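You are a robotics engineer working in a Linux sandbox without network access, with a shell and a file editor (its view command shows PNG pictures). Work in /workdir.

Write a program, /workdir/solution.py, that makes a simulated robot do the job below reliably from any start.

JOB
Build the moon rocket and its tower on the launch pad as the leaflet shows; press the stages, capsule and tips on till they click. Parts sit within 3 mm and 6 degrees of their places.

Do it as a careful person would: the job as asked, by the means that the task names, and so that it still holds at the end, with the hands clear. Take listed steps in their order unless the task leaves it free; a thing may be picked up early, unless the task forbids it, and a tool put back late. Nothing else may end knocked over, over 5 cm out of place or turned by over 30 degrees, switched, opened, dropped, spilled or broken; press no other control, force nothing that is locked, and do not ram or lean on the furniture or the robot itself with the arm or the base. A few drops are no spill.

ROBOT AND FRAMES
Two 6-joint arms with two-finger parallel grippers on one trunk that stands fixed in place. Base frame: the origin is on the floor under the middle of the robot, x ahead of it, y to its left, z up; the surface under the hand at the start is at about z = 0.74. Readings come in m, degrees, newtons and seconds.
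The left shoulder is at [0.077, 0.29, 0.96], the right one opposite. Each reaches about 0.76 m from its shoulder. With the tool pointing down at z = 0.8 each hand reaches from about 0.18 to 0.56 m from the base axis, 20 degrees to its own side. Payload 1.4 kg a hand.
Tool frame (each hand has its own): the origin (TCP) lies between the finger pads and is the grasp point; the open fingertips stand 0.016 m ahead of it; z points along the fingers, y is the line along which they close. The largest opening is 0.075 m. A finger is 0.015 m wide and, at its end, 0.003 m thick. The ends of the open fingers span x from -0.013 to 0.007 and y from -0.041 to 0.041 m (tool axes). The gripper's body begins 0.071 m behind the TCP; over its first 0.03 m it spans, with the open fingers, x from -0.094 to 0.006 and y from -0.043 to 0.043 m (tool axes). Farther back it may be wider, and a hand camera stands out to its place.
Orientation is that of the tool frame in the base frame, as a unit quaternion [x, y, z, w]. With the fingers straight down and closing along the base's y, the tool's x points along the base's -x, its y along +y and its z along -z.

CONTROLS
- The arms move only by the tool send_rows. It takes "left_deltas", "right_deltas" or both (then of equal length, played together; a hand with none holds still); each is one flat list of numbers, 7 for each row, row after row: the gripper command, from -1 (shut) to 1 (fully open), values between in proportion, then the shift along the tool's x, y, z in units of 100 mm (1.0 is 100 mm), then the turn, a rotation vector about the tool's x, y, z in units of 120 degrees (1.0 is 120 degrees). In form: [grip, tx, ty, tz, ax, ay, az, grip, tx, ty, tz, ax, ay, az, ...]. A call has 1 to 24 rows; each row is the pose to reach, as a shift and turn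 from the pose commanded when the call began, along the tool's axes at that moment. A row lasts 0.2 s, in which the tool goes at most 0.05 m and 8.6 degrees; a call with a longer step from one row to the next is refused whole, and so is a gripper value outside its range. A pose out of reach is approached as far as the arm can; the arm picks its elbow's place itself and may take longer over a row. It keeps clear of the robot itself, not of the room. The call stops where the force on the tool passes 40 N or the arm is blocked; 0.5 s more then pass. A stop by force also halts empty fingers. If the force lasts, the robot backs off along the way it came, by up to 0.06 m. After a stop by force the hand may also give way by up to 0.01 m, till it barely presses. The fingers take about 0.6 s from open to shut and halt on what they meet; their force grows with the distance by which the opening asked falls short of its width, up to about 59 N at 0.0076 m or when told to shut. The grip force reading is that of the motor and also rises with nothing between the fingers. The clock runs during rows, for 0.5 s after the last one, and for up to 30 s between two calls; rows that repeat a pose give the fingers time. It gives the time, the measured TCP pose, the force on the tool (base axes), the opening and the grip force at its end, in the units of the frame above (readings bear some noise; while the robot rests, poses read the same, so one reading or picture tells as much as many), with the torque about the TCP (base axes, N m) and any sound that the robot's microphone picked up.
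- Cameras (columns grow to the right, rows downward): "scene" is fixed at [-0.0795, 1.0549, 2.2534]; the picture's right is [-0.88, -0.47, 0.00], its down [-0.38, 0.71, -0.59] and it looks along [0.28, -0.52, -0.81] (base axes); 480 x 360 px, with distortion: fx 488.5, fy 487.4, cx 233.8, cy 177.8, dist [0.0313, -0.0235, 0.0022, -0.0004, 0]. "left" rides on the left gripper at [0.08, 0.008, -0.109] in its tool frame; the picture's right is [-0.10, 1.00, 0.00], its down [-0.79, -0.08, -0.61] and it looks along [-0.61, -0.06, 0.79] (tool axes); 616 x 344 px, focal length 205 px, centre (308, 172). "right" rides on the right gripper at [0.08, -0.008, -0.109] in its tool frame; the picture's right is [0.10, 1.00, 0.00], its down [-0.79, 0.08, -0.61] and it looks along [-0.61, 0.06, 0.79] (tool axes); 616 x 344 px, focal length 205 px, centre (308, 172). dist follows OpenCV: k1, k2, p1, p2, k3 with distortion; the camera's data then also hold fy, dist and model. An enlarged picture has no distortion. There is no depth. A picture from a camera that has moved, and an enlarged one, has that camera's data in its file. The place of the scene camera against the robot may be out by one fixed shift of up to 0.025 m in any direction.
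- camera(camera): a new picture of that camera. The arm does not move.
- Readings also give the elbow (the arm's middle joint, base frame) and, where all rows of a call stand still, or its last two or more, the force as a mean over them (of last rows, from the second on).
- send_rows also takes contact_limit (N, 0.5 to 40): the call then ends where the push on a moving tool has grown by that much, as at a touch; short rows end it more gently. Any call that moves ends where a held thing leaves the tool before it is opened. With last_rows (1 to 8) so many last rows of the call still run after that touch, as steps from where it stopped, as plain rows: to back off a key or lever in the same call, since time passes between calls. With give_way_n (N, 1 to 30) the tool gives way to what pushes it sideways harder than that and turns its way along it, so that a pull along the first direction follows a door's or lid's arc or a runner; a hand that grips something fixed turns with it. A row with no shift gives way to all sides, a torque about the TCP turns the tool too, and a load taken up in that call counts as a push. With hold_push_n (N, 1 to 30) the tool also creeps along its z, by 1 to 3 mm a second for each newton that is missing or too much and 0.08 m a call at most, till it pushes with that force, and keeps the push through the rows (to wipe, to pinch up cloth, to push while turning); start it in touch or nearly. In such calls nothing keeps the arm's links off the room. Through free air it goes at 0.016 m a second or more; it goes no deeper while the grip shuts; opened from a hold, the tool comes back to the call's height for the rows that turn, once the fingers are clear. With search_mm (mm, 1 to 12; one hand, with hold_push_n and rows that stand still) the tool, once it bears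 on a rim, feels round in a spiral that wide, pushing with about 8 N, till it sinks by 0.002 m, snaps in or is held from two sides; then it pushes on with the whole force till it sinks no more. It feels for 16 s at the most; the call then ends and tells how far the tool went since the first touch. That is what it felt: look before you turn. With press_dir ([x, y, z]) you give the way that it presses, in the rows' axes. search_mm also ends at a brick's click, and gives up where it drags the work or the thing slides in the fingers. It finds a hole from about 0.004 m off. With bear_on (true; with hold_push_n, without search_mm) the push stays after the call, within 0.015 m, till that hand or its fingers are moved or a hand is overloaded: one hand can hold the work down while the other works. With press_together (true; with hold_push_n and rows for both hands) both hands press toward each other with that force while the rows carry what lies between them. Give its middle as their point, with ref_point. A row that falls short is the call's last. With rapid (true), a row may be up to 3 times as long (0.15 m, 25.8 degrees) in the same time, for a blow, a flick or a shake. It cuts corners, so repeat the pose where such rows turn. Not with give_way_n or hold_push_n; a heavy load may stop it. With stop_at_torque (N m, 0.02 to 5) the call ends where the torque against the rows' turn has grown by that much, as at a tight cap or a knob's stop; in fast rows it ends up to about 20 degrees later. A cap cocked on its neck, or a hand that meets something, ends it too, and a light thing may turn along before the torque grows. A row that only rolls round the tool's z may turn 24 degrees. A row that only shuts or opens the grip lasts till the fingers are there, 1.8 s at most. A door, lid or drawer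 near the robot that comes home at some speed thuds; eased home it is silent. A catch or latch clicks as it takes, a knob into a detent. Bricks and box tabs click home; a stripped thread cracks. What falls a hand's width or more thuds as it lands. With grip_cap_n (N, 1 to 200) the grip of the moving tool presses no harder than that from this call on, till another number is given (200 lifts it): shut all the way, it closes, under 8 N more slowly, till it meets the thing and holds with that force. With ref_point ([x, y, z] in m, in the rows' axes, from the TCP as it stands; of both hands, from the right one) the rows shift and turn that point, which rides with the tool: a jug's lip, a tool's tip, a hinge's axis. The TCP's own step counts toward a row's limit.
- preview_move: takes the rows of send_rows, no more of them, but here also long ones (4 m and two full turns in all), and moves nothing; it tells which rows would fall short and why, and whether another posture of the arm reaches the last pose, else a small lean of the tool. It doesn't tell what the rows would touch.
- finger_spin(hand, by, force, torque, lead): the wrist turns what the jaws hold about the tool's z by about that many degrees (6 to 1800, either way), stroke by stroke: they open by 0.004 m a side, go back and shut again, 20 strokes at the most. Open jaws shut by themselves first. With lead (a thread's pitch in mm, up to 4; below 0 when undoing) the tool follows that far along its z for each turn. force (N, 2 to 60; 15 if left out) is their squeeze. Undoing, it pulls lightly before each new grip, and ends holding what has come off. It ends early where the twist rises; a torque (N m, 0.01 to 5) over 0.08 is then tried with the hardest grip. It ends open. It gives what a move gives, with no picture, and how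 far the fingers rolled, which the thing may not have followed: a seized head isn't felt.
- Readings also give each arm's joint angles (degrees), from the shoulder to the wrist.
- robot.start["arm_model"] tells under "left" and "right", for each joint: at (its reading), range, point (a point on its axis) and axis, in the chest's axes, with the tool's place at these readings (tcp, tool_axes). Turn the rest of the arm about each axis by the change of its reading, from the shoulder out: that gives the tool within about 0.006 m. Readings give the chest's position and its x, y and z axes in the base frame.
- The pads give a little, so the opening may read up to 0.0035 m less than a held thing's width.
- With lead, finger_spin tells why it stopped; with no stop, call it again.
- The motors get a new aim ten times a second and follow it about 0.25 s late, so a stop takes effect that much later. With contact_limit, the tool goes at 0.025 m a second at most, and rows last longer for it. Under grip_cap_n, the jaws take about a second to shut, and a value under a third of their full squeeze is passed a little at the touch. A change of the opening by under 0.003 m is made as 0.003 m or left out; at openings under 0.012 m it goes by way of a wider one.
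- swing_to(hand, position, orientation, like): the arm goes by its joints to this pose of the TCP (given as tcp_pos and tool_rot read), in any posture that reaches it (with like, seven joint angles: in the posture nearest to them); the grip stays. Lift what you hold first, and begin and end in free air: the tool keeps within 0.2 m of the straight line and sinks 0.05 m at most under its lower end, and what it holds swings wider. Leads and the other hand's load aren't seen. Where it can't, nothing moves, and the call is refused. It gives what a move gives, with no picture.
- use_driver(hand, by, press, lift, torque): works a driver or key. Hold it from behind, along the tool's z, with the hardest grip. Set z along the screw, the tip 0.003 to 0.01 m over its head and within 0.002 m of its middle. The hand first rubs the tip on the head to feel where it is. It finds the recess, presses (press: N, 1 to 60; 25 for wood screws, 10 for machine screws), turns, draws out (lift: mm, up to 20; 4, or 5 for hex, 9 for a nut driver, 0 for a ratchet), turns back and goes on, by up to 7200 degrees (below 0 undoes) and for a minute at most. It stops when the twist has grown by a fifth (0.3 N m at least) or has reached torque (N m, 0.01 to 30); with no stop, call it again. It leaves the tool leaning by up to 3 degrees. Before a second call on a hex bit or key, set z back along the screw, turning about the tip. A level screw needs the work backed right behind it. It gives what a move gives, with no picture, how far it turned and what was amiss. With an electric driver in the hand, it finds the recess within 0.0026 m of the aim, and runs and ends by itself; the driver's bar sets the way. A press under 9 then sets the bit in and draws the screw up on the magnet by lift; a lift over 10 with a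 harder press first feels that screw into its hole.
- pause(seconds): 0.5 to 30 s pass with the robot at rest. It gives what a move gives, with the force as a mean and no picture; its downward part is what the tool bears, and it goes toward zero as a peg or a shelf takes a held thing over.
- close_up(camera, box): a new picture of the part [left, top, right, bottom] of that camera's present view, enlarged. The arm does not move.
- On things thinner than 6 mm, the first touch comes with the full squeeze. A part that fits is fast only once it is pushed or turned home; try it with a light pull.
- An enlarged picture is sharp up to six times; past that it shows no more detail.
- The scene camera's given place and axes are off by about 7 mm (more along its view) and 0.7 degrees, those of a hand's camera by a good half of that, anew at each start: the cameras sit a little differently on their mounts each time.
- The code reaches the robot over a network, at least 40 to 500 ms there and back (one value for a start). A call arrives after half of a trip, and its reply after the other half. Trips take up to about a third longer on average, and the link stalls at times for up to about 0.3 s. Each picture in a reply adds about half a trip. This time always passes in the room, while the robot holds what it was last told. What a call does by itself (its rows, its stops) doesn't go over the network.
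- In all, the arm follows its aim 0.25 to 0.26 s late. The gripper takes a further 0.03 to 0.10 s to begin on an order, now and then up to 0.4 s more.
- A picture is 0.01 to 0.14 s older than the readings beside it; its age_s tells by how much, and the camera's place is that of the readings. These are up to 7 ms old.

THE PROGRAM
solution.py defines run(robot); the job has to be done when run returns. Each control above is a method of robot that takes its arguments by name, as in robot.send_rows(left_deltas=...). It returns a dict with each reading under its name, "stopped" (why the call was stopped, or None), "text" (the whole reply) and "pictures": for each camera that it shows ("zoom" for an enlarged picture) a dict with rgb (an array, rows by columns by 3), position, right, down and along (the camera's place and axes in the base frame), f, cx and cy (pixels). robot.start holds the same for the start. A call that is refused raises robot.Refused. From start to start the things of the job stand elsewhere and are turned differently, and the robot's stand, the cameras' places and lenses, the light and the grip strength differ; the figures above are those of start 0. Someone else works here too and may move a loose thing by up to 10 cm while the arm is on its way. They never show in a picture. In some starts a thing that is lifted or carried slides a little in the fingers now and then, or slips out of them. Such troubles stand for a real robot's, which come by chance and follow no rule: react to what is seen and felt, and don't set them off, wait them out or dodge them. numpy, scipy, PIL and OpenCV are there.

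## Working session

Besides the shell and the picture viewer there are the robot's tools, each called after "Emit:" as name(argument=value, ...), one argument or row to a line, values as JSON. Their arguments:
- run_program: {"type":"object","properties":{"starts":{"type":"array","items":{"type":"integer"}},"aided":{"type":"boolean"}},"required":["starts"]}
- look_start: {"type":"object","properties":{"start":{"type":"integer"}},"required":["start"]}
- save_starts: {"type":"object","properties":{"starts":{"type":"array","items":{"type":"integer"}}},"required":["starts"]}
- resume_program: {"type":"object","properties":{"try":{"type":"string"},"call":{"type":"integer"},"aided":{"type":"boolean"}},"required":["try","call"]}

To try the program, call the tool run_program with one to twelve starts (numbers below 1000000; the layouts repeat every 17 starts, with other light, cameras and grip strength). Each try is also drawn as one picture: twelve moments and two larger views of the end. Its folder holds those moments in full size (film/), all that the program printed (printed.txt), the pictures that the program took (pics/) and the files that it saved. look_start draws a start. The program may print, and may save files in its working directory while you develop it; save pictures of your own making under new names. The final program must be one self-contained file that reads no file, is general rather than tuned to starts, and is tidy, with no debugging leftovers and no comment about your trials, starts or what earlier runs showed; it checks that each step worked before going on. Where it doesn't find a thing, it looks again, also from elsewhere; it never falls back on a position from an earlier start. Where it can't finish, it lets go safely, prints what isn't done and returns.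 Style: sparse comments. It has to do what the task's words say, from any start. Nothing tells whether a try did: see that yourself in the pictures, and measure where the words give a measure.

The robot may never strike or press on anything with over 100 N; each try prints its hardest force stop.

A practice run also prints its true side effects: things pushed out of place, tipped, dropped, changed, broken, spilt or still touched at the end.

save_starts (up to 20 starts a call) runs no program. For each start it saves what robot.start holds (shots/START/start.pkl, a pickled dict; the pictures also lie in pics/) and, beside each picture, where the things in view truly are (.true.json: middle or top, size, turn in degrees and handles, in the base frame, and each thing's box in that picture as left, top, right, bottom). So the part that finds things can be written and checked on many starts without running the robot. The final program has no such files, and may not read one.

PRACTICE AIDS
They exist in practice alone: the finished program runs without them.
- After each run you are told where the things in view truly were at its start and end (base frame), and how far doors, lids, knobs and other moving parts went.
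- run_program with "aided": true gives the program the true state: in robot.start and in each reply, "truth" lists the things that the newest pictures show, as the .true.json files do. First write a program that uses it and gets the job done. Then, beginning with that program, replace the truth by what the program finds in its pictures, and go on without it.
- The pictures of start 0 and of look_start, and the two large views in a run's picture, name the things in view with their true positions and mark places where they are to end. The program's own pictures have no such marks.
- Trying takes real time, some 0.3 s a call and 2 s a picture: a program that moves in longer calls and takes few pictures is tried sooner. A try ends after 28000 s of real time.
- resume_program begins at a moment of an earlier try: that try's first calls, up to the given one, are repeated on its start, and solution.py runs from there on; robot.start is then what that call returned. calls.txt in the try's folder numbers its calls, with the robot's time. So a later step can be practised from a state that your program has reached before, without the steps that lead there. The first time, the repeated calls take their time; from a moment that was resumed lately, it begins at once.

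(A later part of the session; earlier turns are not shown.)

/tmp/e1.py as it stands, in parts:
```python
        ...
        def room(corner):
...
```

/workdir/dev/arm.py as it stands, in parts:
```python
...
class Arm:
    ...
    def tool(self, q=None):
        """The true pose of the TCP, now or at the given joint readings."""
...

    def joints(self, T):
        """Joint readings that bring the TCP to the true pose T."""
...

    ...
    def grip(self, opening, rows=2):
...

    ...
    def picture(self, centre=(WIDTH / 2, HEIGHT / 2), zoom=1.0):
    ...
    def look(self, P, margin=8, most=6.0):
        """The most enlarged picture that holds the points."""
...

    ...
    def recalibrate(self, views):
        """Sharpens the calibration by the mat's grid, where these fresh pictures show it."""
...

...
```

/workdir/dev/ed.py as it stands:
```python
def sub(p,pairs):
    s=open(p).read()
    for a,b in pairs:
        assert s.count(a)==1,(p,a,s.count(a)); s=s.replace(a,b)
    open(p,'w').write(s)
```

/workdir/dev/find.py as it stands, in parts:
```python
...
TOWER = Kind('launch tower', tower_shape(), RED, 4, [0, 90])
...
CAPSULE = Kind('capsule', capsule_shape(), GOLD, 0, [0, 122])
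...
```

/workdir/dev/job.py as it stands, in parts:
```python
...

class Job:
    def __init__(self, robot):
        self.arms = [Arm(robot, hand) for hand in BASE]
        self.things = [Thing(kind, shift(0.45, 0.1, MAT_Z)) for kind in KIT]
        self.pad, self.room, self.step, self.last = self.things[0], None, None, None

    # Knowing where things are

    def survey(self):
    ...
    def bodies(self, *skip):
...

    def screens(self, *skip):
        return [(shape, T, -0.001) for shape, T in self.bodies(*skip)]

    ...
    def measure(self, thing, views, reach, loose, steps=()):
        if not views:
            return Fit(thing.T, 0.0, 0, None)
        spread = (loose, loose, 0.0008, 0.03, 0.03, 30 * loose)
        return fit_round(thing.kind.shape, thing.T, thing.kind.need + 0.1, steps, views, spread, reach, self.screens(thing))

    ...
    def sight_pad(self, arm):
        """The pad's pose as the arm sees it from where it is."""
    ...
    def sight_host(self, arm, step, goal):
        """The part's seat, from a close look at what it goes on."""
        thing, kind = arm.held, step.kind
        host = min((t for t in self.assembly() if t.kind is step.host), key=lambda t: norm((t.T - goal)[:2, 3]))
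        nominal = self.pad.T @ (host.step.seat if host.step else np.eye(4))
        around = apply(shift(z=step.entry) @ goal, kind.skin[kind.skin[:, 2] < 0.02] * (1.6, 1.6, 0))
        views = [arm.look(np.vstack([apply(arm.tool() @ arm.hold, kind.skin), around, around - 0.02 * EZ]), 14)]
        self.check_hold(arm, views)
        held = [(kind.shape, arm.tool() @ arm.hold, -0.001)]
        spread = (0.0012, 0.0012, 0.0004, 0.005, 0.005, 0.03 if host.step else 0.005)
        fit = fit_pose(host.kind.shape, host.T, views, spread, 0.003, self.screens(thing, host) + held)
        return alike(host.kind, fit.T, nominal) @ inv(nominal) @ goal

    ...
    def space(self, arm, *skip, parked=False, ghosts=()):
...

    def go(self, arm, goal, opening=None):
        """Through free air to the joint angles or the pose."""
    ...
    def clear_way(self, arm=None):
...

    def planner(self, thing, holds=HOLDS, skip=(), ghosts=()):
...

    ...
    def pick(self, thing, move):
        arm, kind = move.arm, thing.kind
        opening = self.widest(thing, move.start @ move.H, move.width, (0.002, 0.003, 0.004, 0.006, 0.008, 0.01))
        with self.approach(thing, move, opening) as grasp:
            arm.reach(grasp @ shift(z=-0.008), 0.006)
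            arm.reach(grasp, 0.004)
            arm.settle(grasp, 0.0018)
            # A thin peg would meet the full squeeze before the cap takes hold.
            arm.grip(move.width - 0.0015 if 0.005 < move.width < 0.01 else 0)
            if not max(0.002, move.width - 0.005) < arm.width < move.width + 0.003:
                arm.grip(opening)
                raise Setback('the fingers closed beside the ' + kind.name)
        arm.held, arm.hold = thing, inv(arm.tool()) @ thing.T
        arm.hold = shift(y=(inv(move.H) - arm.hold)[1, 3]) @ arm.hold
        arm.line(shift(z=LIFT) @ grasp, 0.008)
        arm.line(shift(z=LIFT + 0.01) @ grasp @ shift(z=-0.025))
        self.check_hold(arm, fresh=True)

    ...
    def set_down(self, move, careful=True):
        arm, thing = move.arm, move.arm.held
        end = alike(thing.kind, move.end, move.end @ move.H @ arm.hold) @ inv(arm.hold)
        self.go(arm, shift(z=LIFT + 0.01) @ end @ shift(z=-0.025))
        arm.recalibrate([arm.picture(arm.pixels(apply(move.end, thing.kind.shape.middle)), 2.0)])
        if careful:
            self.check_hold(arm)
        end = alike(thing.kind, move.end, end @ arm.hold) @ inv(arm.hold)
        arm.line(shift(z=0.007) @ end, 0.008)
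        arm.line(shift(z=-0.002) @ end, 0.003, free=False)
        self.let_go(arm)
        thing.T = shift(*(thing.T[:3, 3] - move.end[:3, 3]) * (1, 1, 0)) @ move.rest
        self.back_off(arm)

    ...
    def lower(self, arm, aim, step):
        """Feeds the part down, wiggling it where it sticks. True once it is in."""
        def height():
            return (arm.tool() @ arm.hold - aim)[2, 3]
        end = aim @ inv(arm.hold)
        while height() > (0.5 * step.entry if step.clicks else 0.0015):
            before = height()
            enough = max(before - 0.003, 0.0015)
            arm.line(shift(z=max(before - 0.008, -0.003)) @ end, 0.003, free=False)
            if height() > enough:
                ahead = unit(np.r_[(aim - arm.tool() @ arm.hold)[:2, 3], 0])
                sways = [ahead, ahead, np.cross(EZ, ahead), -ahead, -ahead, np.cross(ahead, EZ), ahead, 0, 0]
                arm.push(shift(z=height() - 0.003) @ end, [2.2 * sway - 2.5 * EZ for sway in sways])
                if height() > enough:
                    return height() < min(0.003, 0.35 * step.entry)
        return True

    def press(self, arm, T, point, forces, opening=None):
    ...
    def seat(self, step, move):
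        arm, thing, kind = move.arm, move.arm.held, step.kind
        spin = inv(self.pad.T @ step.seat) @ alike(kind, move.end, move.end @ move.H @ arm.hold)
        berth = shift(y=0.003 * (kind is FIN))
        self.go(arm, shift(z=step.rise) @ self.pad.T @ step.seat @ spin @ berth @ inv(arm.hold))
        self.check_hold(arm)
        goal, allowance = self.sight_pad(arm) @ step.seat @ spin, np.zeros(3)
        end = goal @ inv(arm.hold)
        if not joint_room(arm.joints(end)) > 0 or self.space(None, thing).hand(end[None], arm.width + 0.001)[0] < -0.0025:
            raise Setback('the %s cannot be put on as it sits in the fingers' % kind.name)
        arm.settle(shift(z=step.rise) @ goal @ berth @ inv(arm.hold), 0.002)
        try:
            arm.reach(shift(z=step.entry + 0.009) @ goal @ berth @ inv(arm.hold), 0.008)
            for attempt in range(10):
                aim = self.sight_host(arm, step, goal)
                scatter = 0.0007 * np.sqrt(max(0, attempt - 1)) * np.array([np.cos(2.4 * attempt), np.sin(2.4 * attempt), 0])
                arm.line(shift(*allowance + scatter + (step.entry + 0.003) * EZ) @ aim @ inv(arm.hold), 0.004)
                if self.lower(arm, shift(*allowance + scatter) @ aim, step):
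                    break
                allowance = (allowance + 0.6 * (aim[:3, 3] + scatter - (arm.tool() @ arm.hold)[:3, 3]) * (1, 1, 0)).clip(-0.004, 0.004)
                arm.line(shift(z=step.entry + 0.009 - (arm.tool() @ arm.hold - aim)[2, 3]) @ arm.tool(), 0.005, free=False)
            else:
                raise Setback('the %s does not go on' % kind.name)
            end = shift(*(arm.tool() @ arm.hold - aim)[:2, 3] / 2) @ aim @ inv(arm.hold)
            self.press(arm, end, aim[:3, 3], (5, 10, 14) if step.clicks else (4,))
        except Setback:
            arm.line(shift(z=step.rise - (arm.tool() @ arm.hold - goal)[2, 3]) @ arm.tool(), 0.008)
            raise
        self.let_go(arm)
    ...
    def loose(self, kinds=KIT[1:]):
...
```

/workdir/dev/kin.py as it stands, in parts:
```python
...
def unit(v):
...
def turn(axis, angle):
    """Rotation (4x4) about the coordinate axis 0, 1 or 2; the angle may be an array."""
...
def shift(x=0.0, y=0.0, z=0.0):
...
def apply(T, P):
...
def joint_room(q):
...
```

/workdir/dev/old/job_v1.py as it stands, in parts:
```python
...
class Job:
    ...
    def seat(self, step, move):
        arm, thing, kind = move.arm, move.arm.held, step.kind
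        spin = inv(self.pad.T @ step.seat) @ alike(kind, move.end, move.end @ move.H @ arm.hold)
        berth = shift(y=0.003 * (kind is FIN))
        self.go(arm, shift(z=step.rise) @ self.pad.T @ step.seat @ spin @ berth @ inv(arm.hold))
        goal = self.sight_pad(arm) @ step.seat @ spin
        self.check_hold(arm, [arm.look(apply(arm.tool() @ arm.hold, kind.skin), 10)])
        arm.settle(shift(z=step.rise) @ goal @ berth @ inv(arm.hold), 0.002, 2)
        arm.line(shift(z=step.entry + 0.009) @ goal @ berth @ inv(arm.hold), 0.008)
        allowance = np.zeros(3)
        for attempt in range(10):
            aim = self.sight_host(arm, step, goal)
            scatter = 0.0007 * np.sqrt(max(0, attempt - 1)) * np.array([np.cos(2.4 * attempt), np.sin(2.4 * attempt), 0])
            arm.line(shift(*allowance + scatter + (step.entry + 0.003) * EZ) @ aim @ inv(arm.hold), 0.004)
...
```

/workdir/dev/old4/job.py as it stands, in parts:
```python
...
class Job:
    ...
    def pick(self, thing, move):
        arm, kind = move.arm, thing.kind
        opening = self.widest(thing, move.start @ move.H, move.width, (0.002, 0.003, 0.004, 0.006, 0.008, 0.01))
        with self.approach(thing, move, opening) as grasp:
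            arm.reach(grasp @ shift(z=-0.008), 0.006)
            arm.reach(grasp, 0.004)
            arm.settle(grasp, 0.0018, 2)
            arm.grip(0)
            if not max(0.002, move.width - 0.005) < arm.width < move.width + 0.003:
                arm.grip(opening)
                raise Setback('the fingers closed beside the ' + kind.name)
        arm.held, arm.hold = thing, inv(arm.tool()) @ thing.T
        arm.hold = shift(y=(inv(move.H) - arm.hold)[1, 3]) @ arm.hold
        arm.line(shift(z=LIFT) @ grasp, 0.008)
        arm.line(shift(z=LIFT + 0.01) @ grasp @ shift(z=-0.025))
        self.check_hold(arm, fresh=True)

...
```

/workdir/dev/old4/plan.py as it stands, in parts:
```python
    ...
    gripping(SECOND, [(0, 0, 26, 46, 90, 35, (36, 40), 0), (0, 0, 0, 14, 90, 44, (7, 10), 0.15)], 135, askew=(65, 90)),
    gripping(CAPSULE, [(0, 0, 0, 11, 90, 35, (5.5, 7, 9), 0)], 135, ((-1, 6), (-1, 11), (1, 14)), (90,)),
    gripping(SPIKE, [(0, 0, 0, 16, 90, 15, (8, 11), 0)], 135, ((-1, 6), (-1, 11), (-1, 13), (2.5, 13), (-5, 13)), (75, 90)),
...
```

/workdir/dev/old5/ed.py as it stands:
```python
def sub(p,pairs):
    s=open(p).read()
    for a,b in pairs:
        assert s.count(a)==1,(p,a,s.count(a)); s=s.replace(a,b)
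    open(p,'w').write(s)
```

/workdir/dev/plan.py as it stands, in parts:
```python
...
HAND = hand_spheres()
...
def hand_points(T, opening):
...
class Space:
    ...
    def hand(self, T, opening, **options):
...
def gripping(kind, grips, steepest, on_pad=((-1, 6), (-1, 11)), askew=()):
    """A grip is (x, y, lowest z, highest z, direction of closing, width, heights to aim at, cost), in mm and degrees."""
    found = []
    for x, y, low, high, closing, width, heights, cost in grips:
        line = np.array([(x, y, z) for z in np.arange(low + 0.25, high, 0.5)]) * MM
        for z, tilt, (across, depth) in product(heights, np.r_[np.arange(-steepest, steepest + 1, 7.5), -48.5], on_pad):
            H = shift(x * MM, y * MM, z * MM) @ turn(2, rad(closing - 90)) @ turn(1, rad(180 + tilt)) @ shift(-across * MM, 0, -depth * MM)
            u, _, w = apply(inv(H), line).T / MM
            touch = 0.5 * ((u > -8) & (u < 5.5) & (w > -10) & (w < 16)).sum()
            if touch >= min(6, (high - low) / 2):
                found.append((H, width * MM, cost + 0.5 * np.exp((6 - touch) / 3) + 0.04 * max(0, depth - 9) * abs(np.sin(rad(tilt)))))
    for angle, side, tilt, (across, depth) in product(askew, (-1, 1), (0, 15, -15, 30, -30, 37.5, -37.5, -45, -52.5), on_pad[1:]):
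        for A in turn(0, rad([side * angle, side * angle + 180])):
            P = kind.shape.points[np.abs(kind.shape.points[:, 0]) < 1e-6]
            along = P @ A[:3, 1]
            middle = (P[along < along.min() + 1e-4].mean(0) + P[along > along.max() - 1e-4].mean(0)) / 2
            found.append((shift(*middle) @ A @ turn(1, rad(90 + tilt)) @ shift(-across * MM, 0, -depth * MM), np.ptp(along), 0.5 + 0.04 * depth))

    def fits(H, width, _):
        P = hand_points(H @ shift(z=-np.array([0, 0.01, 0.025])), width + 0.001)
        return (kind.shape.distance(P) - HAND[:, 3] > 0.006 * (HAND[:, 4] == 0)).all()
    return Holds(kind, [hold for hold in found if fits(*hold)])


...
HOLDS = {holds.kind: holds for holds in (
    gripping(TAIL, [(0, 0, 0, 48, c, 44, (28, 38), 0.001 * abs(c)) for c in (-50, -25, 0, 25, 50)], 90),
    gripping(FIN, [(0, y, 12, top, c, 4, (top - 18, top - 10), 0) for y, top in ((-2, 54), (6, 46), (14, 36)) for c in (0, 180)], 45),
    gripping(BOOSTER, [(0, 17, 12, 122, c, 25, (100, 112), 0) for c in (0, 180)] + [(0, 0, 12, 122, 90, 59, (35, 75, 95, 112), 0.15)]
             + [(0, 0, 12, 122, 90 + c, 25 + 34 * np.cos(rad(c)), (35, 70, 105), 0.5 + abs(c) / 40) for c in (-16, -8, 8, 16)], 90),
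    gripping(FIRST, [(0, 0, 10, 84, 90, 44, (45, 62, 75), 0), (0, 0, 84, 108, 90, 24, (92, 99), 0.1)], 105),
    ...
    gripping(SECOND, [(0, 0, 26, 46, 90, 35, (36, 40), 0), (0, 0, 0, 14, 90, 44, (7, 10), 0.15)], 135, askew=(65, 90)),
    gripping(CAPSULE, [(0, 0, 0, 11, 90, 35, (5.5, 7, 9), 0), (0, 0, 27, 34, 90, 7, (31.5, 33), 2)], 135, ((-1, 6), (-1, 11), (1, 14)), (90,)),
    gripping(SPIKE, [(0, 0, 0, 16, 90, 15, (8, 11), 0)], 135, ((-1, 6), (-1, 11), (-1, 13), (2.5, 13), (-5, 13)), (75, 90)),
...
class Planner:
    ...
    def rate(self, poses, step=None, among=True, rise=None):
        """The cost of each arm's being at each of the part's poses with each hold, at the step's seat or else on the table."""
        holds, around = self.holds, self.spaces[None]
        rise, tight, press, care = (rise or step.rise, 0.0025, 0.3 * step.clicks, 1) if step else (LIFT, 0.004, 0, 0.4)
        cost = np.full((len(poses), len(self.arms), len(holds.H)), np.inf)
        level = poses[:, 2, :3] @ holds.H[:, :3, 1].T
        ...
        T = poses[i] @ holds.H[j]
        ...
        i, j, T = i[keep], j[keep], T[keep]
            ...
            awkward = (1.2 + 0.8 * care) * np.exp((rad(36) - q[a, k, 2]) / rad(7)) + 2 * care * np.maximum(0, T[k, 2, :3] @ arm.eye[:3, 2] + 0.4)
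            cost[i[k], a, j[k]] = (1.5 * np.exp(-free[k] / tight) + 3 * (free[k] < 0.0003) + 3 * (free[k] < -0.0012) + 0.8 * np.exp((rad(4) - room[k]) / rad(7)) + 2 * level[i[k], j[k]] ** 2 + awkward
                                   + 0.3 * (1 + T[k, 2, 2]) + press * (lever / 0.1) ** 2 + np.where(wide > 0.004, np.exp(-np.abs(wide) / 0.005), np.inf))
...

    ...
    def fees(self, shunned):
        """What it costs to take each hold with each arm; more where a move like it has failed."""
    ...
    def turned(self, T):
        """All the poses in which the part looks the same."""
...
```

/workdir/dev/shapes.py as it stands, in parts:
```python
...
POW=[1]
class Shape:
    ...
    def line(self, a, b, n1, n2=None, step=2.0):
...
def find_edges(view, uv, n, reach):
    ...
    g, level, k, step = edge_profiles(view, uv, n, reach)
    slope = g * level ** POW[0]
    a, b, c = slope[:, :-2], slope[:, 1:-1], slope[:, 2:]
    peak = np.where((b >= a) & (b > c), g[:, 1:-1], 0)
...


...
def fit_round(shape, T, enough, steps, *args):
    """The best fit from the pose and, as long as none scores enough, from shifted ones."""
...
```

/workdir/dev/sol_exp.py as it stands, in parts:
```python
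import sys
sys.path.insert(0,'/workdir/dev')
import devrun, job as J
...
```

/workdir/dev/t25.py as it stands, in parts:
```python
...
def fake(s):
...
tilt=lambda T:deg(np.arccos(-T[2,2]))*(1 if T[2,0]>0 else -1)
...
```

View /workdir/pics/a.png

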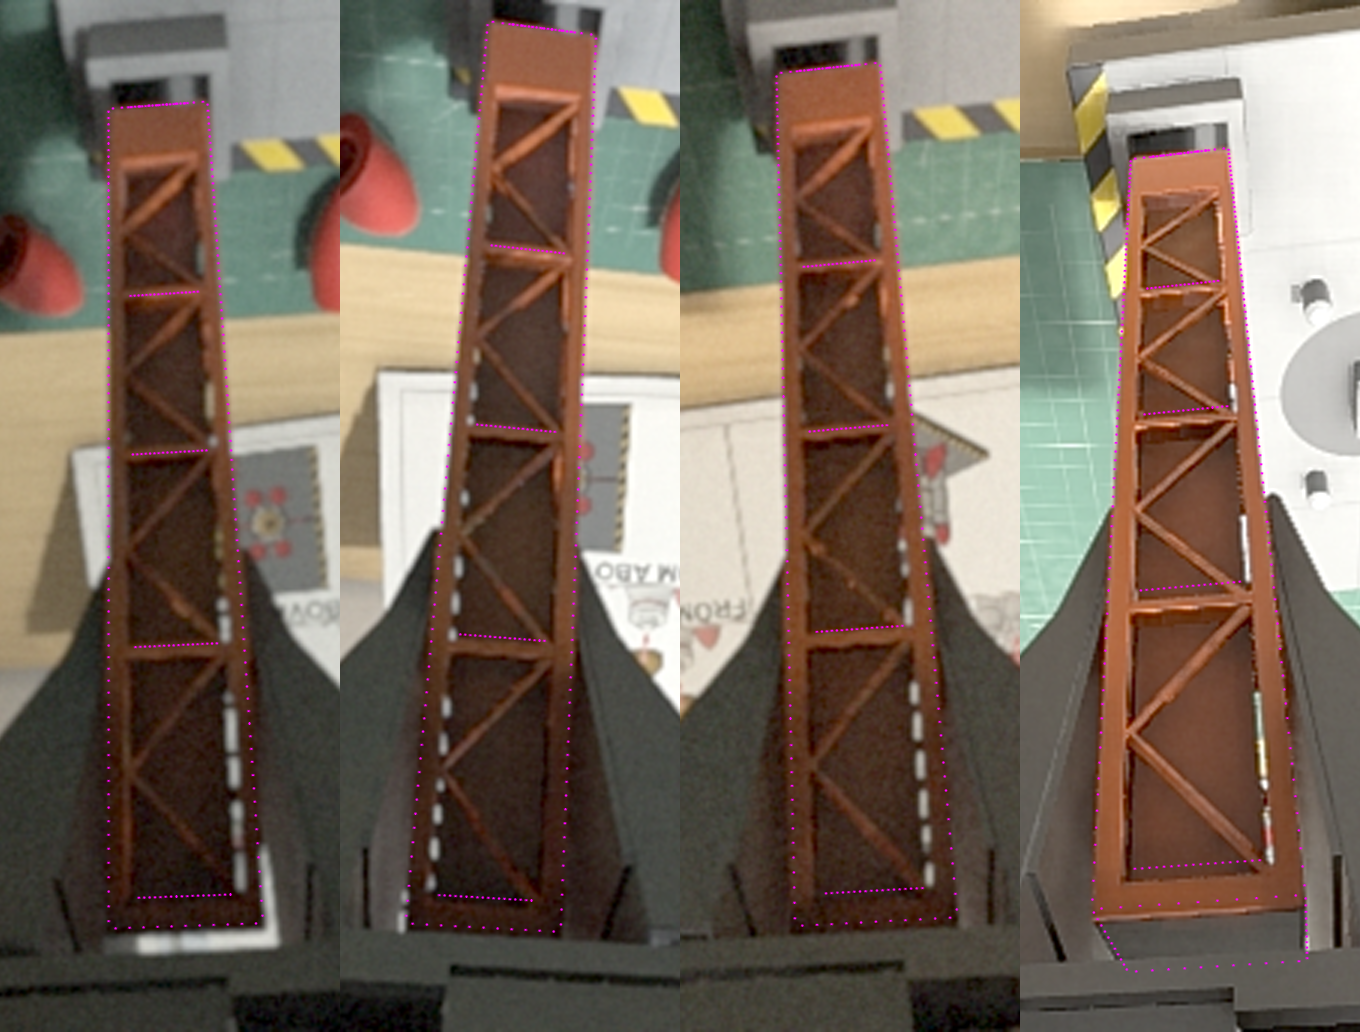

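```bash
cd /workdir/dev; cp old5/parts.py .; cat > /tmp/e4.py <<'E'
import sys; sys.path.insert(0,'/workdir/dev')
from ed import sub
sub('shapes.py',[("POW=[1]\n",""),("    slope = g * level ** POW[0]\n","    # Blur draws an edge toward its dark side; weighting by brightness draws it back.\n    slope = g * level ** 1.5\n")])
sub('plan.py',[(", (0, 0, 27, 34, 90, 7, (31.5, 33), 2)], 135","], 135"),
("""            cost[i[k], a, j[k]] = (1.5""","""            foot = (inv(holds.H[j[k]] @ arm.eye))[:, :3, 3]
            awkward += 1.5 * (foot[:, 1] < -0.76 * foot[:, 2]) * (step is not None and rise == step.rise)
            cost[i[k], a, j[k]] = (1.5""")])
sub('job.py',[("""            # A thin peg would meet the full squeeze before the cap takes hold.
            arm.grip(move.width - 0.0015 if 0.005 < move.width < 0.01 else 0)
""","""            arm.grip(0)
"""),
("""            if height() > enough:
                ahead =""","""            if height() > enough:
                if step.kind is TOWER and height() > 0.6 * step.entry:
                    return False
                ahead ="""),
("""                    return height() < min(0.003, 0.35 * step.entry)
        return True
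""","""                    if height() > min(0.003, 0.35 * step.entry):
                        return False
                    break
        return norm((arm.tool() @ arm.hold - aim)[:2, 3]) < 0.011
"""),
("goal, allowance = self.sight_pad(arm) @ step.seat @ spin, np.zeros(3)","goal = self.sight_pad(arm) @ step.seat @ spin"),
("""                scatter = 0.0007 * np.sqrt(max(0, attempt - 1)) * np.array([np.cos(2.4 * attempt), np.sin(2.4 * attempt), 0])
                arm.line(shift(*allowance + scatter + (step.entry + 0.003) * EZ) @ aim @ inv(arm.hold), 0.004)
                if self.lower(arm, shift(*allowance + scatter) @ aim, step):
                    break
                allowance = (allowance + 0.6 * (aim[:3, 3] + scatter - (arm.tool() @ arm.hold)[:3, 3]) * (1, 1, 0)).clip(-0.004, 0.004)
""","""                trial = shift(*scatter(arm, attempt)) @ aim
                arm.line(shift(z=step.entry + 0.003) @ trial @ inv(arm.hold), 0.004)
                if self.lower(arm, trial, step):
                    break
"""),
("""class Job:""","""def scatter(arm, attempt):
    \"\"\"Offsets in a spiral; it is drawn out along the view, where the foot of a long part is least certain.\"\"\"
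    across = unit(arm.tool()[:3, 1] * (1, 1, 0))
    along = np.cross(across, EZ) * np.sign(np.cross(across, EZ) @ (arm.tool() @ (arm.hold - arm.eye))[:3, 3])
    angle = 2.4 * (attempt - 1)
    return np.sqrt(attempt) * ((0.0005 + 0.014 * norm(arm.hold[:3, 3])) * np.cos(angle) * along + 0.0006 * np.sin(angle) * across)


class Job:"""),
("""        views = [arm.look(np.vstack([apply(arm.tool() @ arm.hold, kind.skin), around, around - 0.02 * EZ]), 14)]
""","""        lengths = (1,) if kind.shape.high[2] < 0.1 else (1, 0.05)
        views = [arm.look(np.vstack([apply(arm.tool() @ arm.hold, kind.skin[kind.skin[:, 2] < z]), around, around - 0.02 * EZ]), 14) for z in lengths]
"""),
("""        thing.T = shift(*(thing.T[:3, 3] - move.end[:3, 3]) * (1, 1, 0)) @ move.rest
""","""        thing.T, thing.lost = shift(*(thing.T[:3, 3] - move.end[:3, 3]) * (1, 1, 0)) @ move.rest, not careful
"""),
("fit_round(thing.kind.shape, thing.T, thing.kind.need + 0.1, steps,","fit_round(thing.kind.shape, thing.T, max(thing.kind.need + 0.1, 0.65 * (thing.kind is TOWER)), steps,"),
("""        return [(shape, T, -0.001) for shape, T in self.bodies(*skip)]""","""        return [(shape, T, -0.001) for shape, T in (*self.bodies(*skip), *self.room.fixtures)]"""),
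])
E
python3 /tmp/e4.py; (python3 t25.py 12 13 0 1 2 3 4 5 6 > /tmp/p1.txt &  python3 t25.py 7 8 9 10 11 14 15 16 > /tmp/p2.txt; wait) 2>&1 | tail; cat /tmp/p1.txt /tmp/p2.txt
```

```text
12 | pad | [490. 190.] | mat | [ 350. -200.] | tail: <capsule>[637. 110.] L5.8(-37,-37|e63,87)u [338. 143.] L1.3(21,14|e121,82) | first: [583. 512.] L5.5(-33,-33|e51,69)l R3.3(-30,59|e108,96)u L1.9(-29,-29|e47,102) Vl1.3(-15,e75) | tip: [642. -38.] R7.7(-46,-16|e74,79)l L3.6(-48,52|e84,99) Vl1.3(-7,e89) | tip: [ 612. -152.] R6.4(-34,-34|e65,104)l L4.8(-41,38|e117,87)u L2.1(-22,-22|e105,74) Vl1.4(-14,e76) | 67s
13 | pad | [465. 194.] | mat | [ 400. -260.] | tip: [ 400. -181.] R6.0(-24,3|e126,66)l R4.4(40,-46|e101,90)u L2.0(-15,-15|e78,70) Vl1.4(8,e73) | tip: [ 714. -164.] R7.8(-46,-16|e54,69)l L3.6(-48,53|e86,104) Vl1.3(-8,e95) | capsule:FAIL Vl1.5(-23,e80) | spike: [ 698. -113.] R6.4(-45,-30|e52,90)l L3.0(-45,45|e92,91) | 58s
0 | pad | [573. 174.] | mat | [ 350. -290.] | tip: [645.  -8.] L15.3(-37,-26|e46,86)l R4.8(-48,38|e105,96)u L2.5(-29,-30|e78,63) Vl1.8(-22,e65) | 59s
1 | pad | [420. 150.] | mat | [ 250. -250.] | tip: [544. 130.] L6.9(-5,-5|e55,68)l L3.9(-41,59|e114,108) Vl1.2(-7,e102) | tip: [518.  19.] L6.7(18,10|e41,94)l L4.2(-25,75|e94,125) Vl1.2(-7,e93) | 66s
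2 | pad | [470. 100.] | mat | [ 300. -300.] | 50s
3 | pad | [475.  71.] | mat | [ 300. -300.] | tip: [ 454. -116.] R6.6(3,3|e74,95)l R5.0(-48,38|e103,69)u L2.4(-29,-29|e67,69) Vl1.6(-14,e59) | 59s
4 | pad | [404.  12.] | mat | [ 300. -410.] | 55s
5 | pad | [514. 142.] | mat | [ 300. -240.] | 52s
6 | pad | [473. 132.] | mat | [ 250. -250.] | tip: <second stage>[ 303. -101.] L3.3(-45,45|e114,126)u <capsule>[241. -58.] L5.8(-37,-38|e119,97)u [214. -90.] R5.4(33,-46|e102,101)u L2.2(-22,-22|e86,75) Vl1.4(-14,e74) | 62s
7 | pad | [473. 181.] | mat | [ 350. -270.] | tip: [ 639. -256.] R5.5(-15,-4|e67,94)l L4.0(-33,67|e101,105) Vl1.3(-7,e79) | 63s
8 | pad | [482.  76.] | mat | [ 300. -350.] | 55s
9 | pad | [508. 178.] | mat | [ 300. -230.] | tip: [417. -52.] L6.1(-18,-19|e67,96)l R4.7(-48,38|e113,105)u L2.2(-22,-22|e92,65) Vl1.5(-14,e69) | capsule: [611. -68.] R5.7(-29,-29|e48,88)u L2.8(-22,-22|e91,69) Vl1.8(-22,e62) | 69s
10 | pad | [404. 108.] | mat | [ 300. -300.] | 69s
11 | pad | [486. 153.] | mat | [ 300. -300.] | tip: [ 438. -289.] R5.8(-5,-4|e96,107)l R4.5(33,-67|e90,73) Vl1.4(-14,e78) | 61s
14 | pad | [420. 200.] | mat | [ 250. -200.] | tip: [535. 108.] L5.6(-10,-10|e55,58)l L3.7(-48,52|e117,120) Vl1.2(-7,e104) | tip: [652. -21.] R9.0(-46,-16|e39,81)l L3.8(-48,52|e117,111) Vl1.2(-7,e100) | spike: [551.   9.] L7.0(-45,0|e42,91)l L3.0(-22,67|e108,118) | 71s
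15 | pad | [392.  22.] | mat | [ 300. -350.] | booster: [573. 483.] L7.0(-7,-7|e57,89)l R3.7(-30,59|e63,111)u R1.1(-22,-22|e107,77) | 62s
16 | pad | [545.  84.] | mat | [ 350. -350.] | tip: [ 421. -186.] R6.4(-3,-4|e100,106)l R5.2(40,-60|e85,76) Vl1.9(-22,e52) | 62s
```

```bash
cd /workdir/dev; cat > /tmp/e5.py <<'E'
import sys; sys.path.insert(0,'/workdir/dev')
from ed import sub
sub('plan.py',[("(5.5, 7, 9), 0)], 135, ((-1, 6), (-1, 11), (1, 14)), (90,)),","(5.5, 7, 9), 0)], 135, ((-1, 6), (-1, 11), (1, 14), (-2.5, 14.5)), (90,)),"),
("if touch >= min(6, (high - low) / 2):","if touch >= min(6, (high - low) / 2.5):")])
E
python3 /tmp/e5.py; cat > t34.py <<'E'
from t25 import *
np.set_printoptions(precision=1)
job=fake(13); t=job.loose([CAPSULE])[0]; print(t.T[:3,3]*1000)
sp=job.space(None,t); H=HOLDS[CAPSULE]; arm=job.arms[0]
pl=job.planner(t); c=pl.rate(pl.turned(t.T))+pl.fees(())
print(len(H.H),c.min())
for j,h in enumerate(H.H):
    T=t.T@H.spins@h; q=arm.joints(T); ok=~np.isnan(q).any(1)
    if ok.any() and -0.7<h[2,2]<-0.55:
        k=np.nanargmax(q[:,2]); print(j,round(tilt(h)),h[:3,3]*1000,'cost %.1f'%H.cost[j],deg(q[k]).round(),'free %.1f'%(sp.hand(T[k][None],0.039,floor=1)[0]*1000),c[k,j])
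E
python3 t34.py
```

```text
[697.5  24.1 748. ]
544 9.12727024356396
44 -52 [-5.4  0.   8.4] cost 0.1 [-24.  80.  38.   6.   1.   1.] free -14.6 inf
45 -52 [-9.3  0.  11.4] cost 0.2 [-24.  78.  42.   4.   1.   1.] free -11.5 inf
46 -52 [-10.5   0.   14.8] cost 0.3 [-24.  77.  43.   4.   1.   1.] free -8.1 inf
47 -52 [-13.    0.   12.3] cost 0.4 [-24.  76.  45.   3.   1.   1.] free -10.6 inf
100 52 [4.2 0.  9.9] cost 0.1 [ -24.   75.   68.  -18.    1. -179.] free -34.4 inf
101 52 [ 8.1  0.  13. ] cost 0.2 [ -24.   73.   70.  -19.    2. -179.] free -31.4 inf
102 52 [11.7  0.  13.2] cost 0.3 [ -23.   73.   71.  -20.    2. -179.] free -31.1 inf
103 52 [10.   0.  16.3] cost 0.4 [ -23.   72.   71.  -19.    2. -179.] free -28.1 inf
149 -48 [-8.9  0.  12. ] cost 0.2 [-24.  85.  25.  18.   1.   1.] free -3.4 inf
150 -48 [-9.8  0.  15.5] cost 0.4 [-24.  84.  27.  18.   1.   1.] free -3.2 inf
151 -48 [-12.5   0.   13.2] cost 0.4 [-24.  82.  31.  15.   1.   1.] free -4.7 inf
196 -52 [-5.4  0.   9.9] cost 0.1 [-24.  80.  38.   6.   1.   1.] free -13.1 inf
197 -52 [-9.3  0.  12.9] cost 0.2 [-24.  78.  42.   4.   1.   1.] free -10.0 inf
198 -52 [-10.5   0.   16.3] cost 0.5 [-24.  77.  43.   4.   1.   1.] free -6.6 inf
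199 -52 [-13.    0.   13.8] cost 0.6 [-24.  76.  45.   3.   1.   1.] free -9.1 inf
252 52 [ 4.2  0.  11.4] cost 0.1 [ -24.   74.   68.  -18.    1. -179.] free -32.9 inf
253 52 [ 8.1  0.  14.5] cost 0.2 [ -24.   73.   70.  -19.    2. -179.] free -29.9 inf
254 52 [11.7  0.  14.7] cost 0.5 [ -23.   72.   71.  -20.    2. -179.] free -29.6 inf
255 52 [10.   0.  17.8] cost 0.6 [ -23.   72.   71.  -19.    2. -179.] free -26.6 inf
301 -48 [-8.9  0.  13.5] cost 0.2 [-24.  85.  25.  18.   1.   1.] free -2.7 inf
302 -48 [-9.8  0.  17. ] cost 0.5 [-24.  83.  27.  18.   1.   1.] free -3.2 inf
303 -48 [-12.5   0.   14.7] cost 0.6 [-24.  82.  31.  15.   1.   1.] free -4.7 inf
348 -52 [-5.4  0.  11.9] cost 0.1 [-24.  80.  38.   6.   1.   1.] free -11.1 inf
349 -52 [-9.3  0.  14.9] cost 0.2 [-24.  78.  42.   5.   1.   1.] free -8.0 inf
350 -52 [-10.5   0.   18.3] cost 0.7 [-24.  77.  43.   4.   1.   1.] free -4.6 inf
351 -52 [-13.    0.   15.8] cost 1.0 [-24.  76.  45.   3.   1.   1.] free -7.1 inf
384 52 [ 4.2  0.  13.4] cost 0.1 [ -24.   74.   68.  -18.    1. -179.] free -30.9 inf
385 52 [ 8.1  0.  16.5] cost 0.2 [ -24.   73.   70.  -19.    2. -179.] free -27.9 inf
386 52 [11.7  0.  16.7] cost 0.7 [ -23.   72.   72.  -20.    2. -179.] free -27.6 inf
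387 52 [10.   0.  19.8] cost 1.0 [ -23.   72.   71.  -19.    2. -179.] free -24.6 inf
433 -48 [-8.9  0.  15.5] cost 0.2 [-24.  84.  25.  19.   1.   1.] free -2.7 inf
434 -48 [-9.8  0.  19. ] cost 0.8 [-24.  83.  27.  18.   1.   1.] free -3.2 inf
435 -48 [-12.5   0.   16.7] cost 1.0 [-24.  81.  31.  16.   1.   1.] free -4.7 inf
```

```bash
cd /workdir/dev; cat sol_poke.py; ls ../runs | head -50 | tr '\n' ' '; grep -l poke ../runs/*/solution.py 2>/dev/null | head; for d in ../runs/02[7-9]* ../runs/03[0-3]*; do echo $d $(head -c 300 $d/printed.txt | tr '\n' '|'); done | head -20
```

```text
import sys
sys.path.insert(0,'/workdir/dev')
import devrun
from job import *
import plan
def main(robot,job,cfg):
    rng=np.random.default_rng(cfg['seed'])
    tips=[t for t in job.things if t.kind is TIP and (t.step or t is job.last)]
    for n,gp in enumerate(cfg['gaps']):
        if not tips: break
        thing=tips[n%len(tips)]; step=thing.step or STEPS[8]
        z=np.interp(gp/2,(1.2,7,10.7,12.5),(35,29,21.2,13))
        L={TIP:bearing(TIP,z,gp,15)}
        move=job.planner(thing,L).visit(thing.T,step,[])
        arm=move.arm; job.clear_way(arm); off=rng.normal(0,cfg['off'],3)*(1,0.6,0.4)*MM; out=[]
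        try:
            with job.approach(thing,move,move.width) as T:
                T=T@shift(*off)
                arm.reach(shift(z=0.005)@T,0.005); arm.settle(shift(z=0.005)@T,0.0015); arm.line(T,0.002,free=False)
                for f in (4,10,16,21,25,29,33):
                    ok=arm.push(T,[-EZ*x for x in (f-2.5,f-1,f,f)],apply(T,0.018*EZ)); r=robot.last
                    e=devrun.mm(gap(T,arm.tool())); out.append('%d:%.0f,%.0f,%.1f/%.1f'%(f,*e[:3],arm.width*1000)+('*'+str(r.get('heard')) if r.get('heard') else ''))
                    if not ok or 'crash' in str(r.get('heard')) or e[2]<-6-0.4*f: break
                arm.push(arm.tool() if arm.stopped else T,[-EZ*x for x in np.linspace(f*ok,-2,int(f/4)+3)[1:]],apply(T,0.018*EZ))
            job.back_off(arm)
        except Setback as e: out.append(str(e)); tips.remove(thing)
        print(gp,devrun.mm(off),*out[::2],out[-1] if len(out)%2==0 else '')
def run(robot): devrun.run(robot,main)
002_start9 003_start9 004_start9 005_start1 005_start4 005_start9 006_start1 006_start4 006_start9 007_start7 007_start8 008_start12 009_start9 010_start1 010_start4 010_start9 011_start1 012_start17 012_start18 012_start19 012_start20 012_start21 012_start22 012_start23 012_start24 012_start25 013_start0 013_start1 013_start2 013_start3 013_start4 013_start5 013_start6 013_start7 013_start8 014_start10 014_start11 014_start12 014_start13 014_start14 014_start15 014_start16 014_start9 015_start11 015_start4 016_start1 016_start10 016_start11 016_start4 017_start1 ../runs/027_start39 8 1462.2 0.0342 8.4 None None|12 1463.4 0.0342 7.9 None None|16 1464.6 0.0342 15.4 None None|20 1465.8 0.0342 16.4 None None|24 1467.0 0.0339 21.1 None None|26 1468.2 0.0339 21.7 None None|28 1469.4 0.0339 27.0 None None|30 1470.6 0.0339 27.2 None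 None|32 1471.6 0.018 0.0 crash stopped in row 2 (lef
../runs/028_start35 [0.4376, 0.184, 0.939] [0.4, 0.1, 3.5] 0.0141 1.9|0 [0.4388, 0.1838, 0.9388] [0.6, 0.2, 5.1] 0.0143 1.4 None None|1 [0.4397, 0.1837, 0.9388] [0.6, -0.9, 5.3] 0.0143 1.9 None None|2 [0.4405, 0.1833, 0.9384] [0.3, 0.1, 6.8] 0.0144 2.8 None None|3 [0.4412, 0.1834, 0.9384] [1.3, -0.8, 7.9] 0.0146 2.5 No
../runs/029_start35 0 [0.4389, 0.184, 0.939] [0.4, -0.7, 5.0] 0.0143 1.5 None None|1 [0.4397, 0.1837, 0.9388] [0.6, -0.9, 5.2] 0.0143 1.9 None None|2 [0.4405, 0.1833, 0.9384] [0.3, 0.1, 6.8] 0.0144 2.8 None None|3 [0.4412, 0.1834, 0.9384] [1.3, -0.8, 7.9] 0.0146 2.5 None None|4 [0.4412, 0.1834, 0.9384] [0.1, -0.1, 7.1]
../runs/030_start28 tail unit left 46:41 50:52 55:53 60:52 200:52|booster pair left 36:32 38:32 40:31 43:43 CRASH|first stage left 46:34 50:34 55:35 60:35 200:35|yoke left 46:42 50:52 55:52 60:52 200:52|booster tip right 36:32 38:32 40:32 43:36 CRASH|booster tip left 40:32 43:42 46:43 50:52 CRASH|booster tip right 36:3
../runs/030_start37 tail unit left 46:50 50:50 55:50 60:51 200:51|booster pair left 38:30 40:31 43:41 46:51 CRASH|first stage left 46:28 50:27 55:27 60:27 200:28|yoke left 46:51 50:51 55:50 60:51 200:51|booster tip left 38:30 40:30 43:40 46:51 CRASH|booster tip left 36:30 38:30 40:31 43:41 CRASH|booster tip right 38:31
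../runs/030_start39 tail unit left 46:44 50:44 55:56 60:55 200:56|booster pair left 46:43 50:43 55:43 60:43 200:43|first stage left 46:35 50:35 55:35 60:35 200:35|yoke left 46:44 50:44 55:56 60:56 200:55|booster tip right 38:33 40:33 43:33 46:39 CRASH|booster tip right 38:34 40:33 43:33 46:45 CRASH|booster tip right 38
../runs/031_start35 0.0006896261344010624|8 [0. 0. 0.] 4:-0,0,-2.3/8.4 10:-10,3,-13.5/8.3|8 [0. 0. 0.] 4:-1,0,0.7/8.8 16:-3,1,-1.5/8.8 25:-5,2,-7.2/8.8 33:-7,2,-8.9/8.8 |5 [0. 0. 0.] 4:-0,-0,-0.7/4.5 16:-2,0,-4.0/5.5 25:-5,2,-8.0/5.7*snap 33:-6,2,-12.9/5.7 |5 [0. 0. 0.] 4:0,1,-1.4/4.5 16:-2,1,-4.3/5.5 25:-5,2,-7.8/5.9
../runs/032_start35 0.0006896261344010624|5 [ 0. 0. -0.] 4:-3,1,-1.0/1.4 12:-16,5,-19.6/0.0|5 [ 1.9 0. -0.5] 4:-4,1,-3.5/4.8 12:-5,1,-4.9/5.5 20:-5,2,-6.5/5.5|5 [-1.9 0. 0.5] 4:-1,0,-1.5/5.0 12:-3,1,-3.5/5.0 20:-5,1,-5.0/5.7|5 [ 3.9 0. -1. ] 4:-1,-0,-2.7/4.8 12:-3,1,-4.7/4.9 20:-4,1,-6.5/5.2|5 [-3.9 0. 1. ]
../runs/033_start35 0.0006896261344010624|8 [0. 0. 0.] 4:0,0,-0.9/8.3 12:0,0,-0.0/7.1 20:-1,1,-1.9/7.1|8 [2. 0. 0.] 4:0,1,-0.2/7.6 12:-1,1,-2.3/7.8 20:-2,1,-3.8/8.1|8 [-2. 0. 0.] 4:-1,-1,-0.8/7.6 12:-1,-0,-2.0/7.8 20:-3,0,-3.8/8.1|8 [4. 0. 0.] 4:-1,-1,-0.2/7.6 12:-2,-1,-2.2/7.8 20:-3,-0,-3.8/8.1|8 [-4. 0. 0.] 4:-0,
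```

```bash
cd /workdir/dev; cat > sol_exp.py <<'E'
import sys
sys.path.insert(0,'/workdir/dev')
import devrun, job as J
from job import *
from devrun import log,mm
def main(robot,job,cfg):
    job=Job(robot); job.survey()
    for arm in job.arms:
        job.clear_way(arm); sp=job.space(arm); arm.opening=0.03
        best=None
        for x,y,yaw in product(np.arange(job.room.low[0]+0.16,job.room.high[0]-0.01,0.02),np.arange(job.room.low[1]+0.05,job.room.high[1]-0.05,0.02),(-30,-15,0,15,30)):
            Ts=np.array([shift(x,y,MAT_Z+0.035)@turn(2,rad(yaw))@turn(1,rad(180-t)) for t in (0,45,60)])
            q=arm.joints(Ts)
            if not (joint_room(q)>rad(8)).all() or q[:,2].min()<rad(50): continue
            c=sp.hand(Ts@shift(z=0.01),0.03,floor=0,most=0.06).min()
            if best is None or c>best[0]: best=c,x,y,yaw
        print(arm.hand,best); c,x,y,yaw=best
        for t in (0,40,47,52,57,62):
            T=shift(x,y,MAT_Z)@turn(2,rad(yaw))@turn(1,rad(180-t)); z0=MAT_Z-(hand_points(T,0.03)[:,2]-HAND[:,3]).min()
            job.go(arm,shift(z=z0+0.02)@T,0.03); arm.recalibrate([arm.picture()]); out=[]
            for dz in (0.004,0,-0.004,-0.008,-0.012,-0.016,-0.02):
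                arm.line(shift(z=z0+dz)@T,0.003,free=False); A=arm.tool()
                out.append('%.1f'%(((hand_points(A,0.03)[:,2]-HAND[:,3]).min()-MAT_Z)*1000))
                if len(out)>3 and float(out[-3])-float(out[-1])<2: break
            print(t,'z0 %.1f'%(z0*1000),*out,'tilt %.1f'%deg(np.arccos(-A[2,2])),'z %.1f'%((A[2,3]-MAT_Z)*1000))
            arm.line(shift(z=z0+0.025)@T,0.01)
def run(robot): devrun.run(robot,main)
E
cp sol_exp.py ../solution.py; echo '{}' > cfg.json
```

```text
(no output)
```

Emit:
run_program(
  starts=[4,8],
)

```text
start 4: the program ran to its end; ended at 299 s after 191 calls; force stops 0; side effects: none; picture: runs/036_start4/film.png
truly, at the start (base frame, m): launch pad middle [0.412, 0.013, 0.764], turned -12.0 degrees; tail unit middle [0.594, 0.13, 0.772], turned 108.0 degrees; tail fin middle [0.376, 0.251, 0.775], turned -90.0 degrees; short booster pair middle [0.321, 0.2, 0.816], turned 174.0 degrees; tail fin middle [0.376, 0.326, 0.775], turned -90.0 degrees; short booster pair middle [0.596, 0.272, 0.816], turned 177.0 degrees; booster yoke middle [0.315, -0.165, 0.755], turned 128.0 degrees; launch tower middle [0.569, -0.183, 0.833], turned -90.0 degrees; first stage middle [0.472, 0.342, 0.77], turned 157.0 degrees; red booster tip middle [0.455, -0.224, 0.759], turned -50.0 degrees; red booster tip middle [0.421, -0.406, 0.759], turned -43.0 degrees; red booster tip middle [0.621, -0.295, 0.759], turned 38.0 degrees; red booster tip middle [0.356, -0.399, 0.759], turned 172.0 degrees; second stage middle [0.586, 0.01, 0.768], turned -66.0 degrees; crew capsule middle [0.293, -0.407, 0.761], turned 125.0 degrees; nose spike middle [0.322, -0.355, 0.755], turned 169.0 degrees
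truly, at the end (base frame, m): launch pad middle [0.412, 0.013, 0.764], turned -12.0 degrees; tail unit middle [0.594, 0.13, 0.772], turned 108.0 degrees; short booster pair middle [0.321, 0.2, 0.816], turned 174.0 degrees; short booster pair middle [0.596, 0.272, 0.816], turned 177.0 degrees; booster yoke middle [0.316, -0.165, 0.755], turned 128.0 degrees; launch tower middle [0.569, -0.183, 0.833], turned -90.0 degrees; first stage middle [0.472, 0.342, 0.77], turned 157.0 degrees; red booster tip middle [0.455, -0.224, 0.759], turned -51.0 degrees; red booster tip middle [0.421, -0.406, 0.759], turned -43.0 degrees; red booster tip middle [0.621, -0.295, 0.759], turned 39.0 degrees; red booster tip middle [0.356, -0.399, 0.759], turned 172.0 degrees; second stage middle [0.586, 0.01, 0.768], turned -66.0 degrees; crew capsule middle [0.293, -0.407, 0.761], turned 126.0 degrees; nose spike middle [0.322, -0.355, 0.755], turned 169.0 degrees; rocket board middle [0.468, -0.009, 0.751], turned -90.0 degrees; rocket leaflet middle [0.778, -0.042, 0.873], turned -85.0 degrees
left (np.float64(0.0029327763020992256), np.float64(0.48), np.float64(0.12000000000000044), -30)
0 z0 17.4 4.4 -1.3 -1.5 -1.7 tilt 0.1 z 15.8
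40 z0 16.6 3.7 -0.2 -0.5 -0.9 tilt 40.1 z 15.8
47 z0 15.7 3.5 -0.4 -0.6 -0.7 tilt 48.7 z 14.8
52 z0 21.6 4.4 0.1 -3.3 -7.1 -10.2 -13.3 -14.5 tilt 54.5 z 13.8
57 z0 34.7 3.9 -0.5 -4.9 -8.5 -12.0 -16.3 -16.9 tilt 56.6 z 16.8
62 z0 47.8 3.7 0.4 -4.2 -8.1 -11.9 -15.6 -16.2 tilt 61.8 z 31.1
right (np.float64(0.038486407038955124), np.float64(0.52), np.float64(-0.29999999999999993), 0)
0 z0 17.4 0.6 -0.5 -1.1 -2.2 tilt 1.0 z 15.3
40 z0 16.6 3.3 -0.0 -0.6 -1.2 tilt 39.7 z 15.5
47 z0 15.7 3.1 -0.5 -0.5 -0.7 tilt 49.1 z 14.7
52 z0 21.6 3.5 -0.1 -4.9 -7.7 -10.5 -12.7 -15.4 tilt 54.7 z 13.2
57 z0 34.7 3.3 -0.8 -5.4 -8.9 -12.4 -16.6 -17.0 tilt 56.9 z 17.5
62 z0 47.8 3.1 -0.0 -4.1 -8.8 -11.6 -15.9 -16.4 tilt 62.1 z 31.6

start 8: the program ran to its end; ended at 267 s after 191 calls; force stops 0; side effects: none; picture: runs/036_start8/film.png
truly, at the start (base frame, m): launch pad middle [0.484, 0.076, 0.764], turned -3.0 degrees; tail unit middle [0.601, 0.202, 0.772], turned -107.0 degrees; tail fin middle [0.372, 0.31, 0.775], turned -90.0 degrees; short booster pair middle [0.331, 0.105, 0.816], turned 34.0 degrees; tail fin middle [0.372, 0.385, 0.775], turned -90.0 degrees; short booster pair middle [0.576, 0.416, 0.816], turned -114.0 degrees; booster yoke middle [0.315, -0.104, 0.755], turned -56.0 degrees; launch tower middle [0.562, -0.125, 0.833], turned -90.0 degrees; first stage middle [0.362, 0.461, 0.768], turned 92.0 degrees; red booster tip middle [0.425, -0.318, 0.759], turned -35.0 degrees; red booster tip middle [0.464, -0.332, 0.759], turned -131.0 degrees; red booster tip middle [0.268, 0.0, 0.751], turned -166.0 degrees; red booster tip middle [0.613, -0.045, 0.759], turned -119.0 degrees; second stage middle [0.335, -0.29, 0.768], turned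 -78.0 degrees; crew capsule middle [0.559, -0.242, 0.765], turned 42.0 degrees; nose spike middle [0.517, -0.05, 0.755], turned -14.0 degrees
truly, at the end (base frame, m): launch pad middle [0.484, 0.076, 0.764], turned -3.0 degrees; tail unit middle [0.601, 0.202, 0.772], turned -107.0 degrees; tail fin middle [0.372, 0.385, 0.775], turned -90.0 degrees; short booster pair middle [0.576, 0.416, 0.816], turned -114.0 degrees; booster yoke middle [0.315, -0.104, 0.755], turned -56.0 degrees; launch tower middle [0.562, -0.125, 0.833], turned -90.0 degrees; first stage middle [0.365, 0.462, 0.768], turned 50.0 degrees; red booster tip middle [0.425, -0.318, 0.759], turned -35.0 degrees; red booster tip middle [0.464, -0.332, 0.759], turned -131.0 degrees; red booster tip middle [0.268, 0.0, 0.751], turned -166.0 degrees; red booster tip middle [0.613, -0.045, 0.759], turned -119.0 degrees; second stage middle [0.335, -0.29, 0.768], turned -78.0 degrees; crew capsule middle [0.559, -0.242, 0.765], turned 42.0 degrees; nose spike middle [0.517, -0.05, 0.755], turned -14.0 degrees; rocket board middle [0.462, 0.05, 0.751], turned -90.0 degrees; rocket leaflet middle [0.762, -0.061, 0.873], turned -86.0 degrees
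left (np.float64(0.015914288756251335), np.float64(0.52), np.float64(0.2800000000000005), 15)
0 z0 17.4 4.6 0.6 -1.8 -2.3 -2.5 tilt 0.1 z 15.0
40 z0 16.6 3.2 -0.5 -1.0 -1.5 tilt 40.0 z 15.2
47 z0 15.7 3.9 -0.2 -0.6 -0.7 tilt 48.6 z 14.9
52 z0 21.6 3.9 -0.4 -4.2 -7.4 -10.1 -12.3 -14.9 tilt 54.6 z 13.5
57 z0 34.7 2.4 -0.1 -4.6 -8.9 -12.4 -16.5 -16.9 tilt 56.9 z 17.7
62 z0 47.8 2.5 -0.9 -4.1 -8.2 -12.8 -15.2 -16.3 tilt 61.8 z 30.9
right (np.float64(0.020473674476146696), np.float64(0.48), np.float64(-0.23999999999999994), -15)
0 z0 17.4 3.6 -1.4 -1.9 -2.1 tilt 0.8 z 15.5
40 z0 16.6 1.5 -0.6 -0.5 -1.1 tilt 39.7 z 15.8
47 z0 15.7 3.8 0.1 -0.4 -0.6 tilt 48.6 z 15.1
52 z0 21.6 4.6 0.4 -4.1 -8.3 -10.3 -12.7 -14.6 tilt 54.6 z 14.1
57 z0 34.7 2.5 -0.2 -4.6 -8.3 -12.0 -15.5 -16.5 tilt 56.7 z 17.6
62 z0 47.8 3.4 -0.5 -3.9 -8.1 -11.3 -15.4 -15.8 tilt 62.2 z 32.7
```

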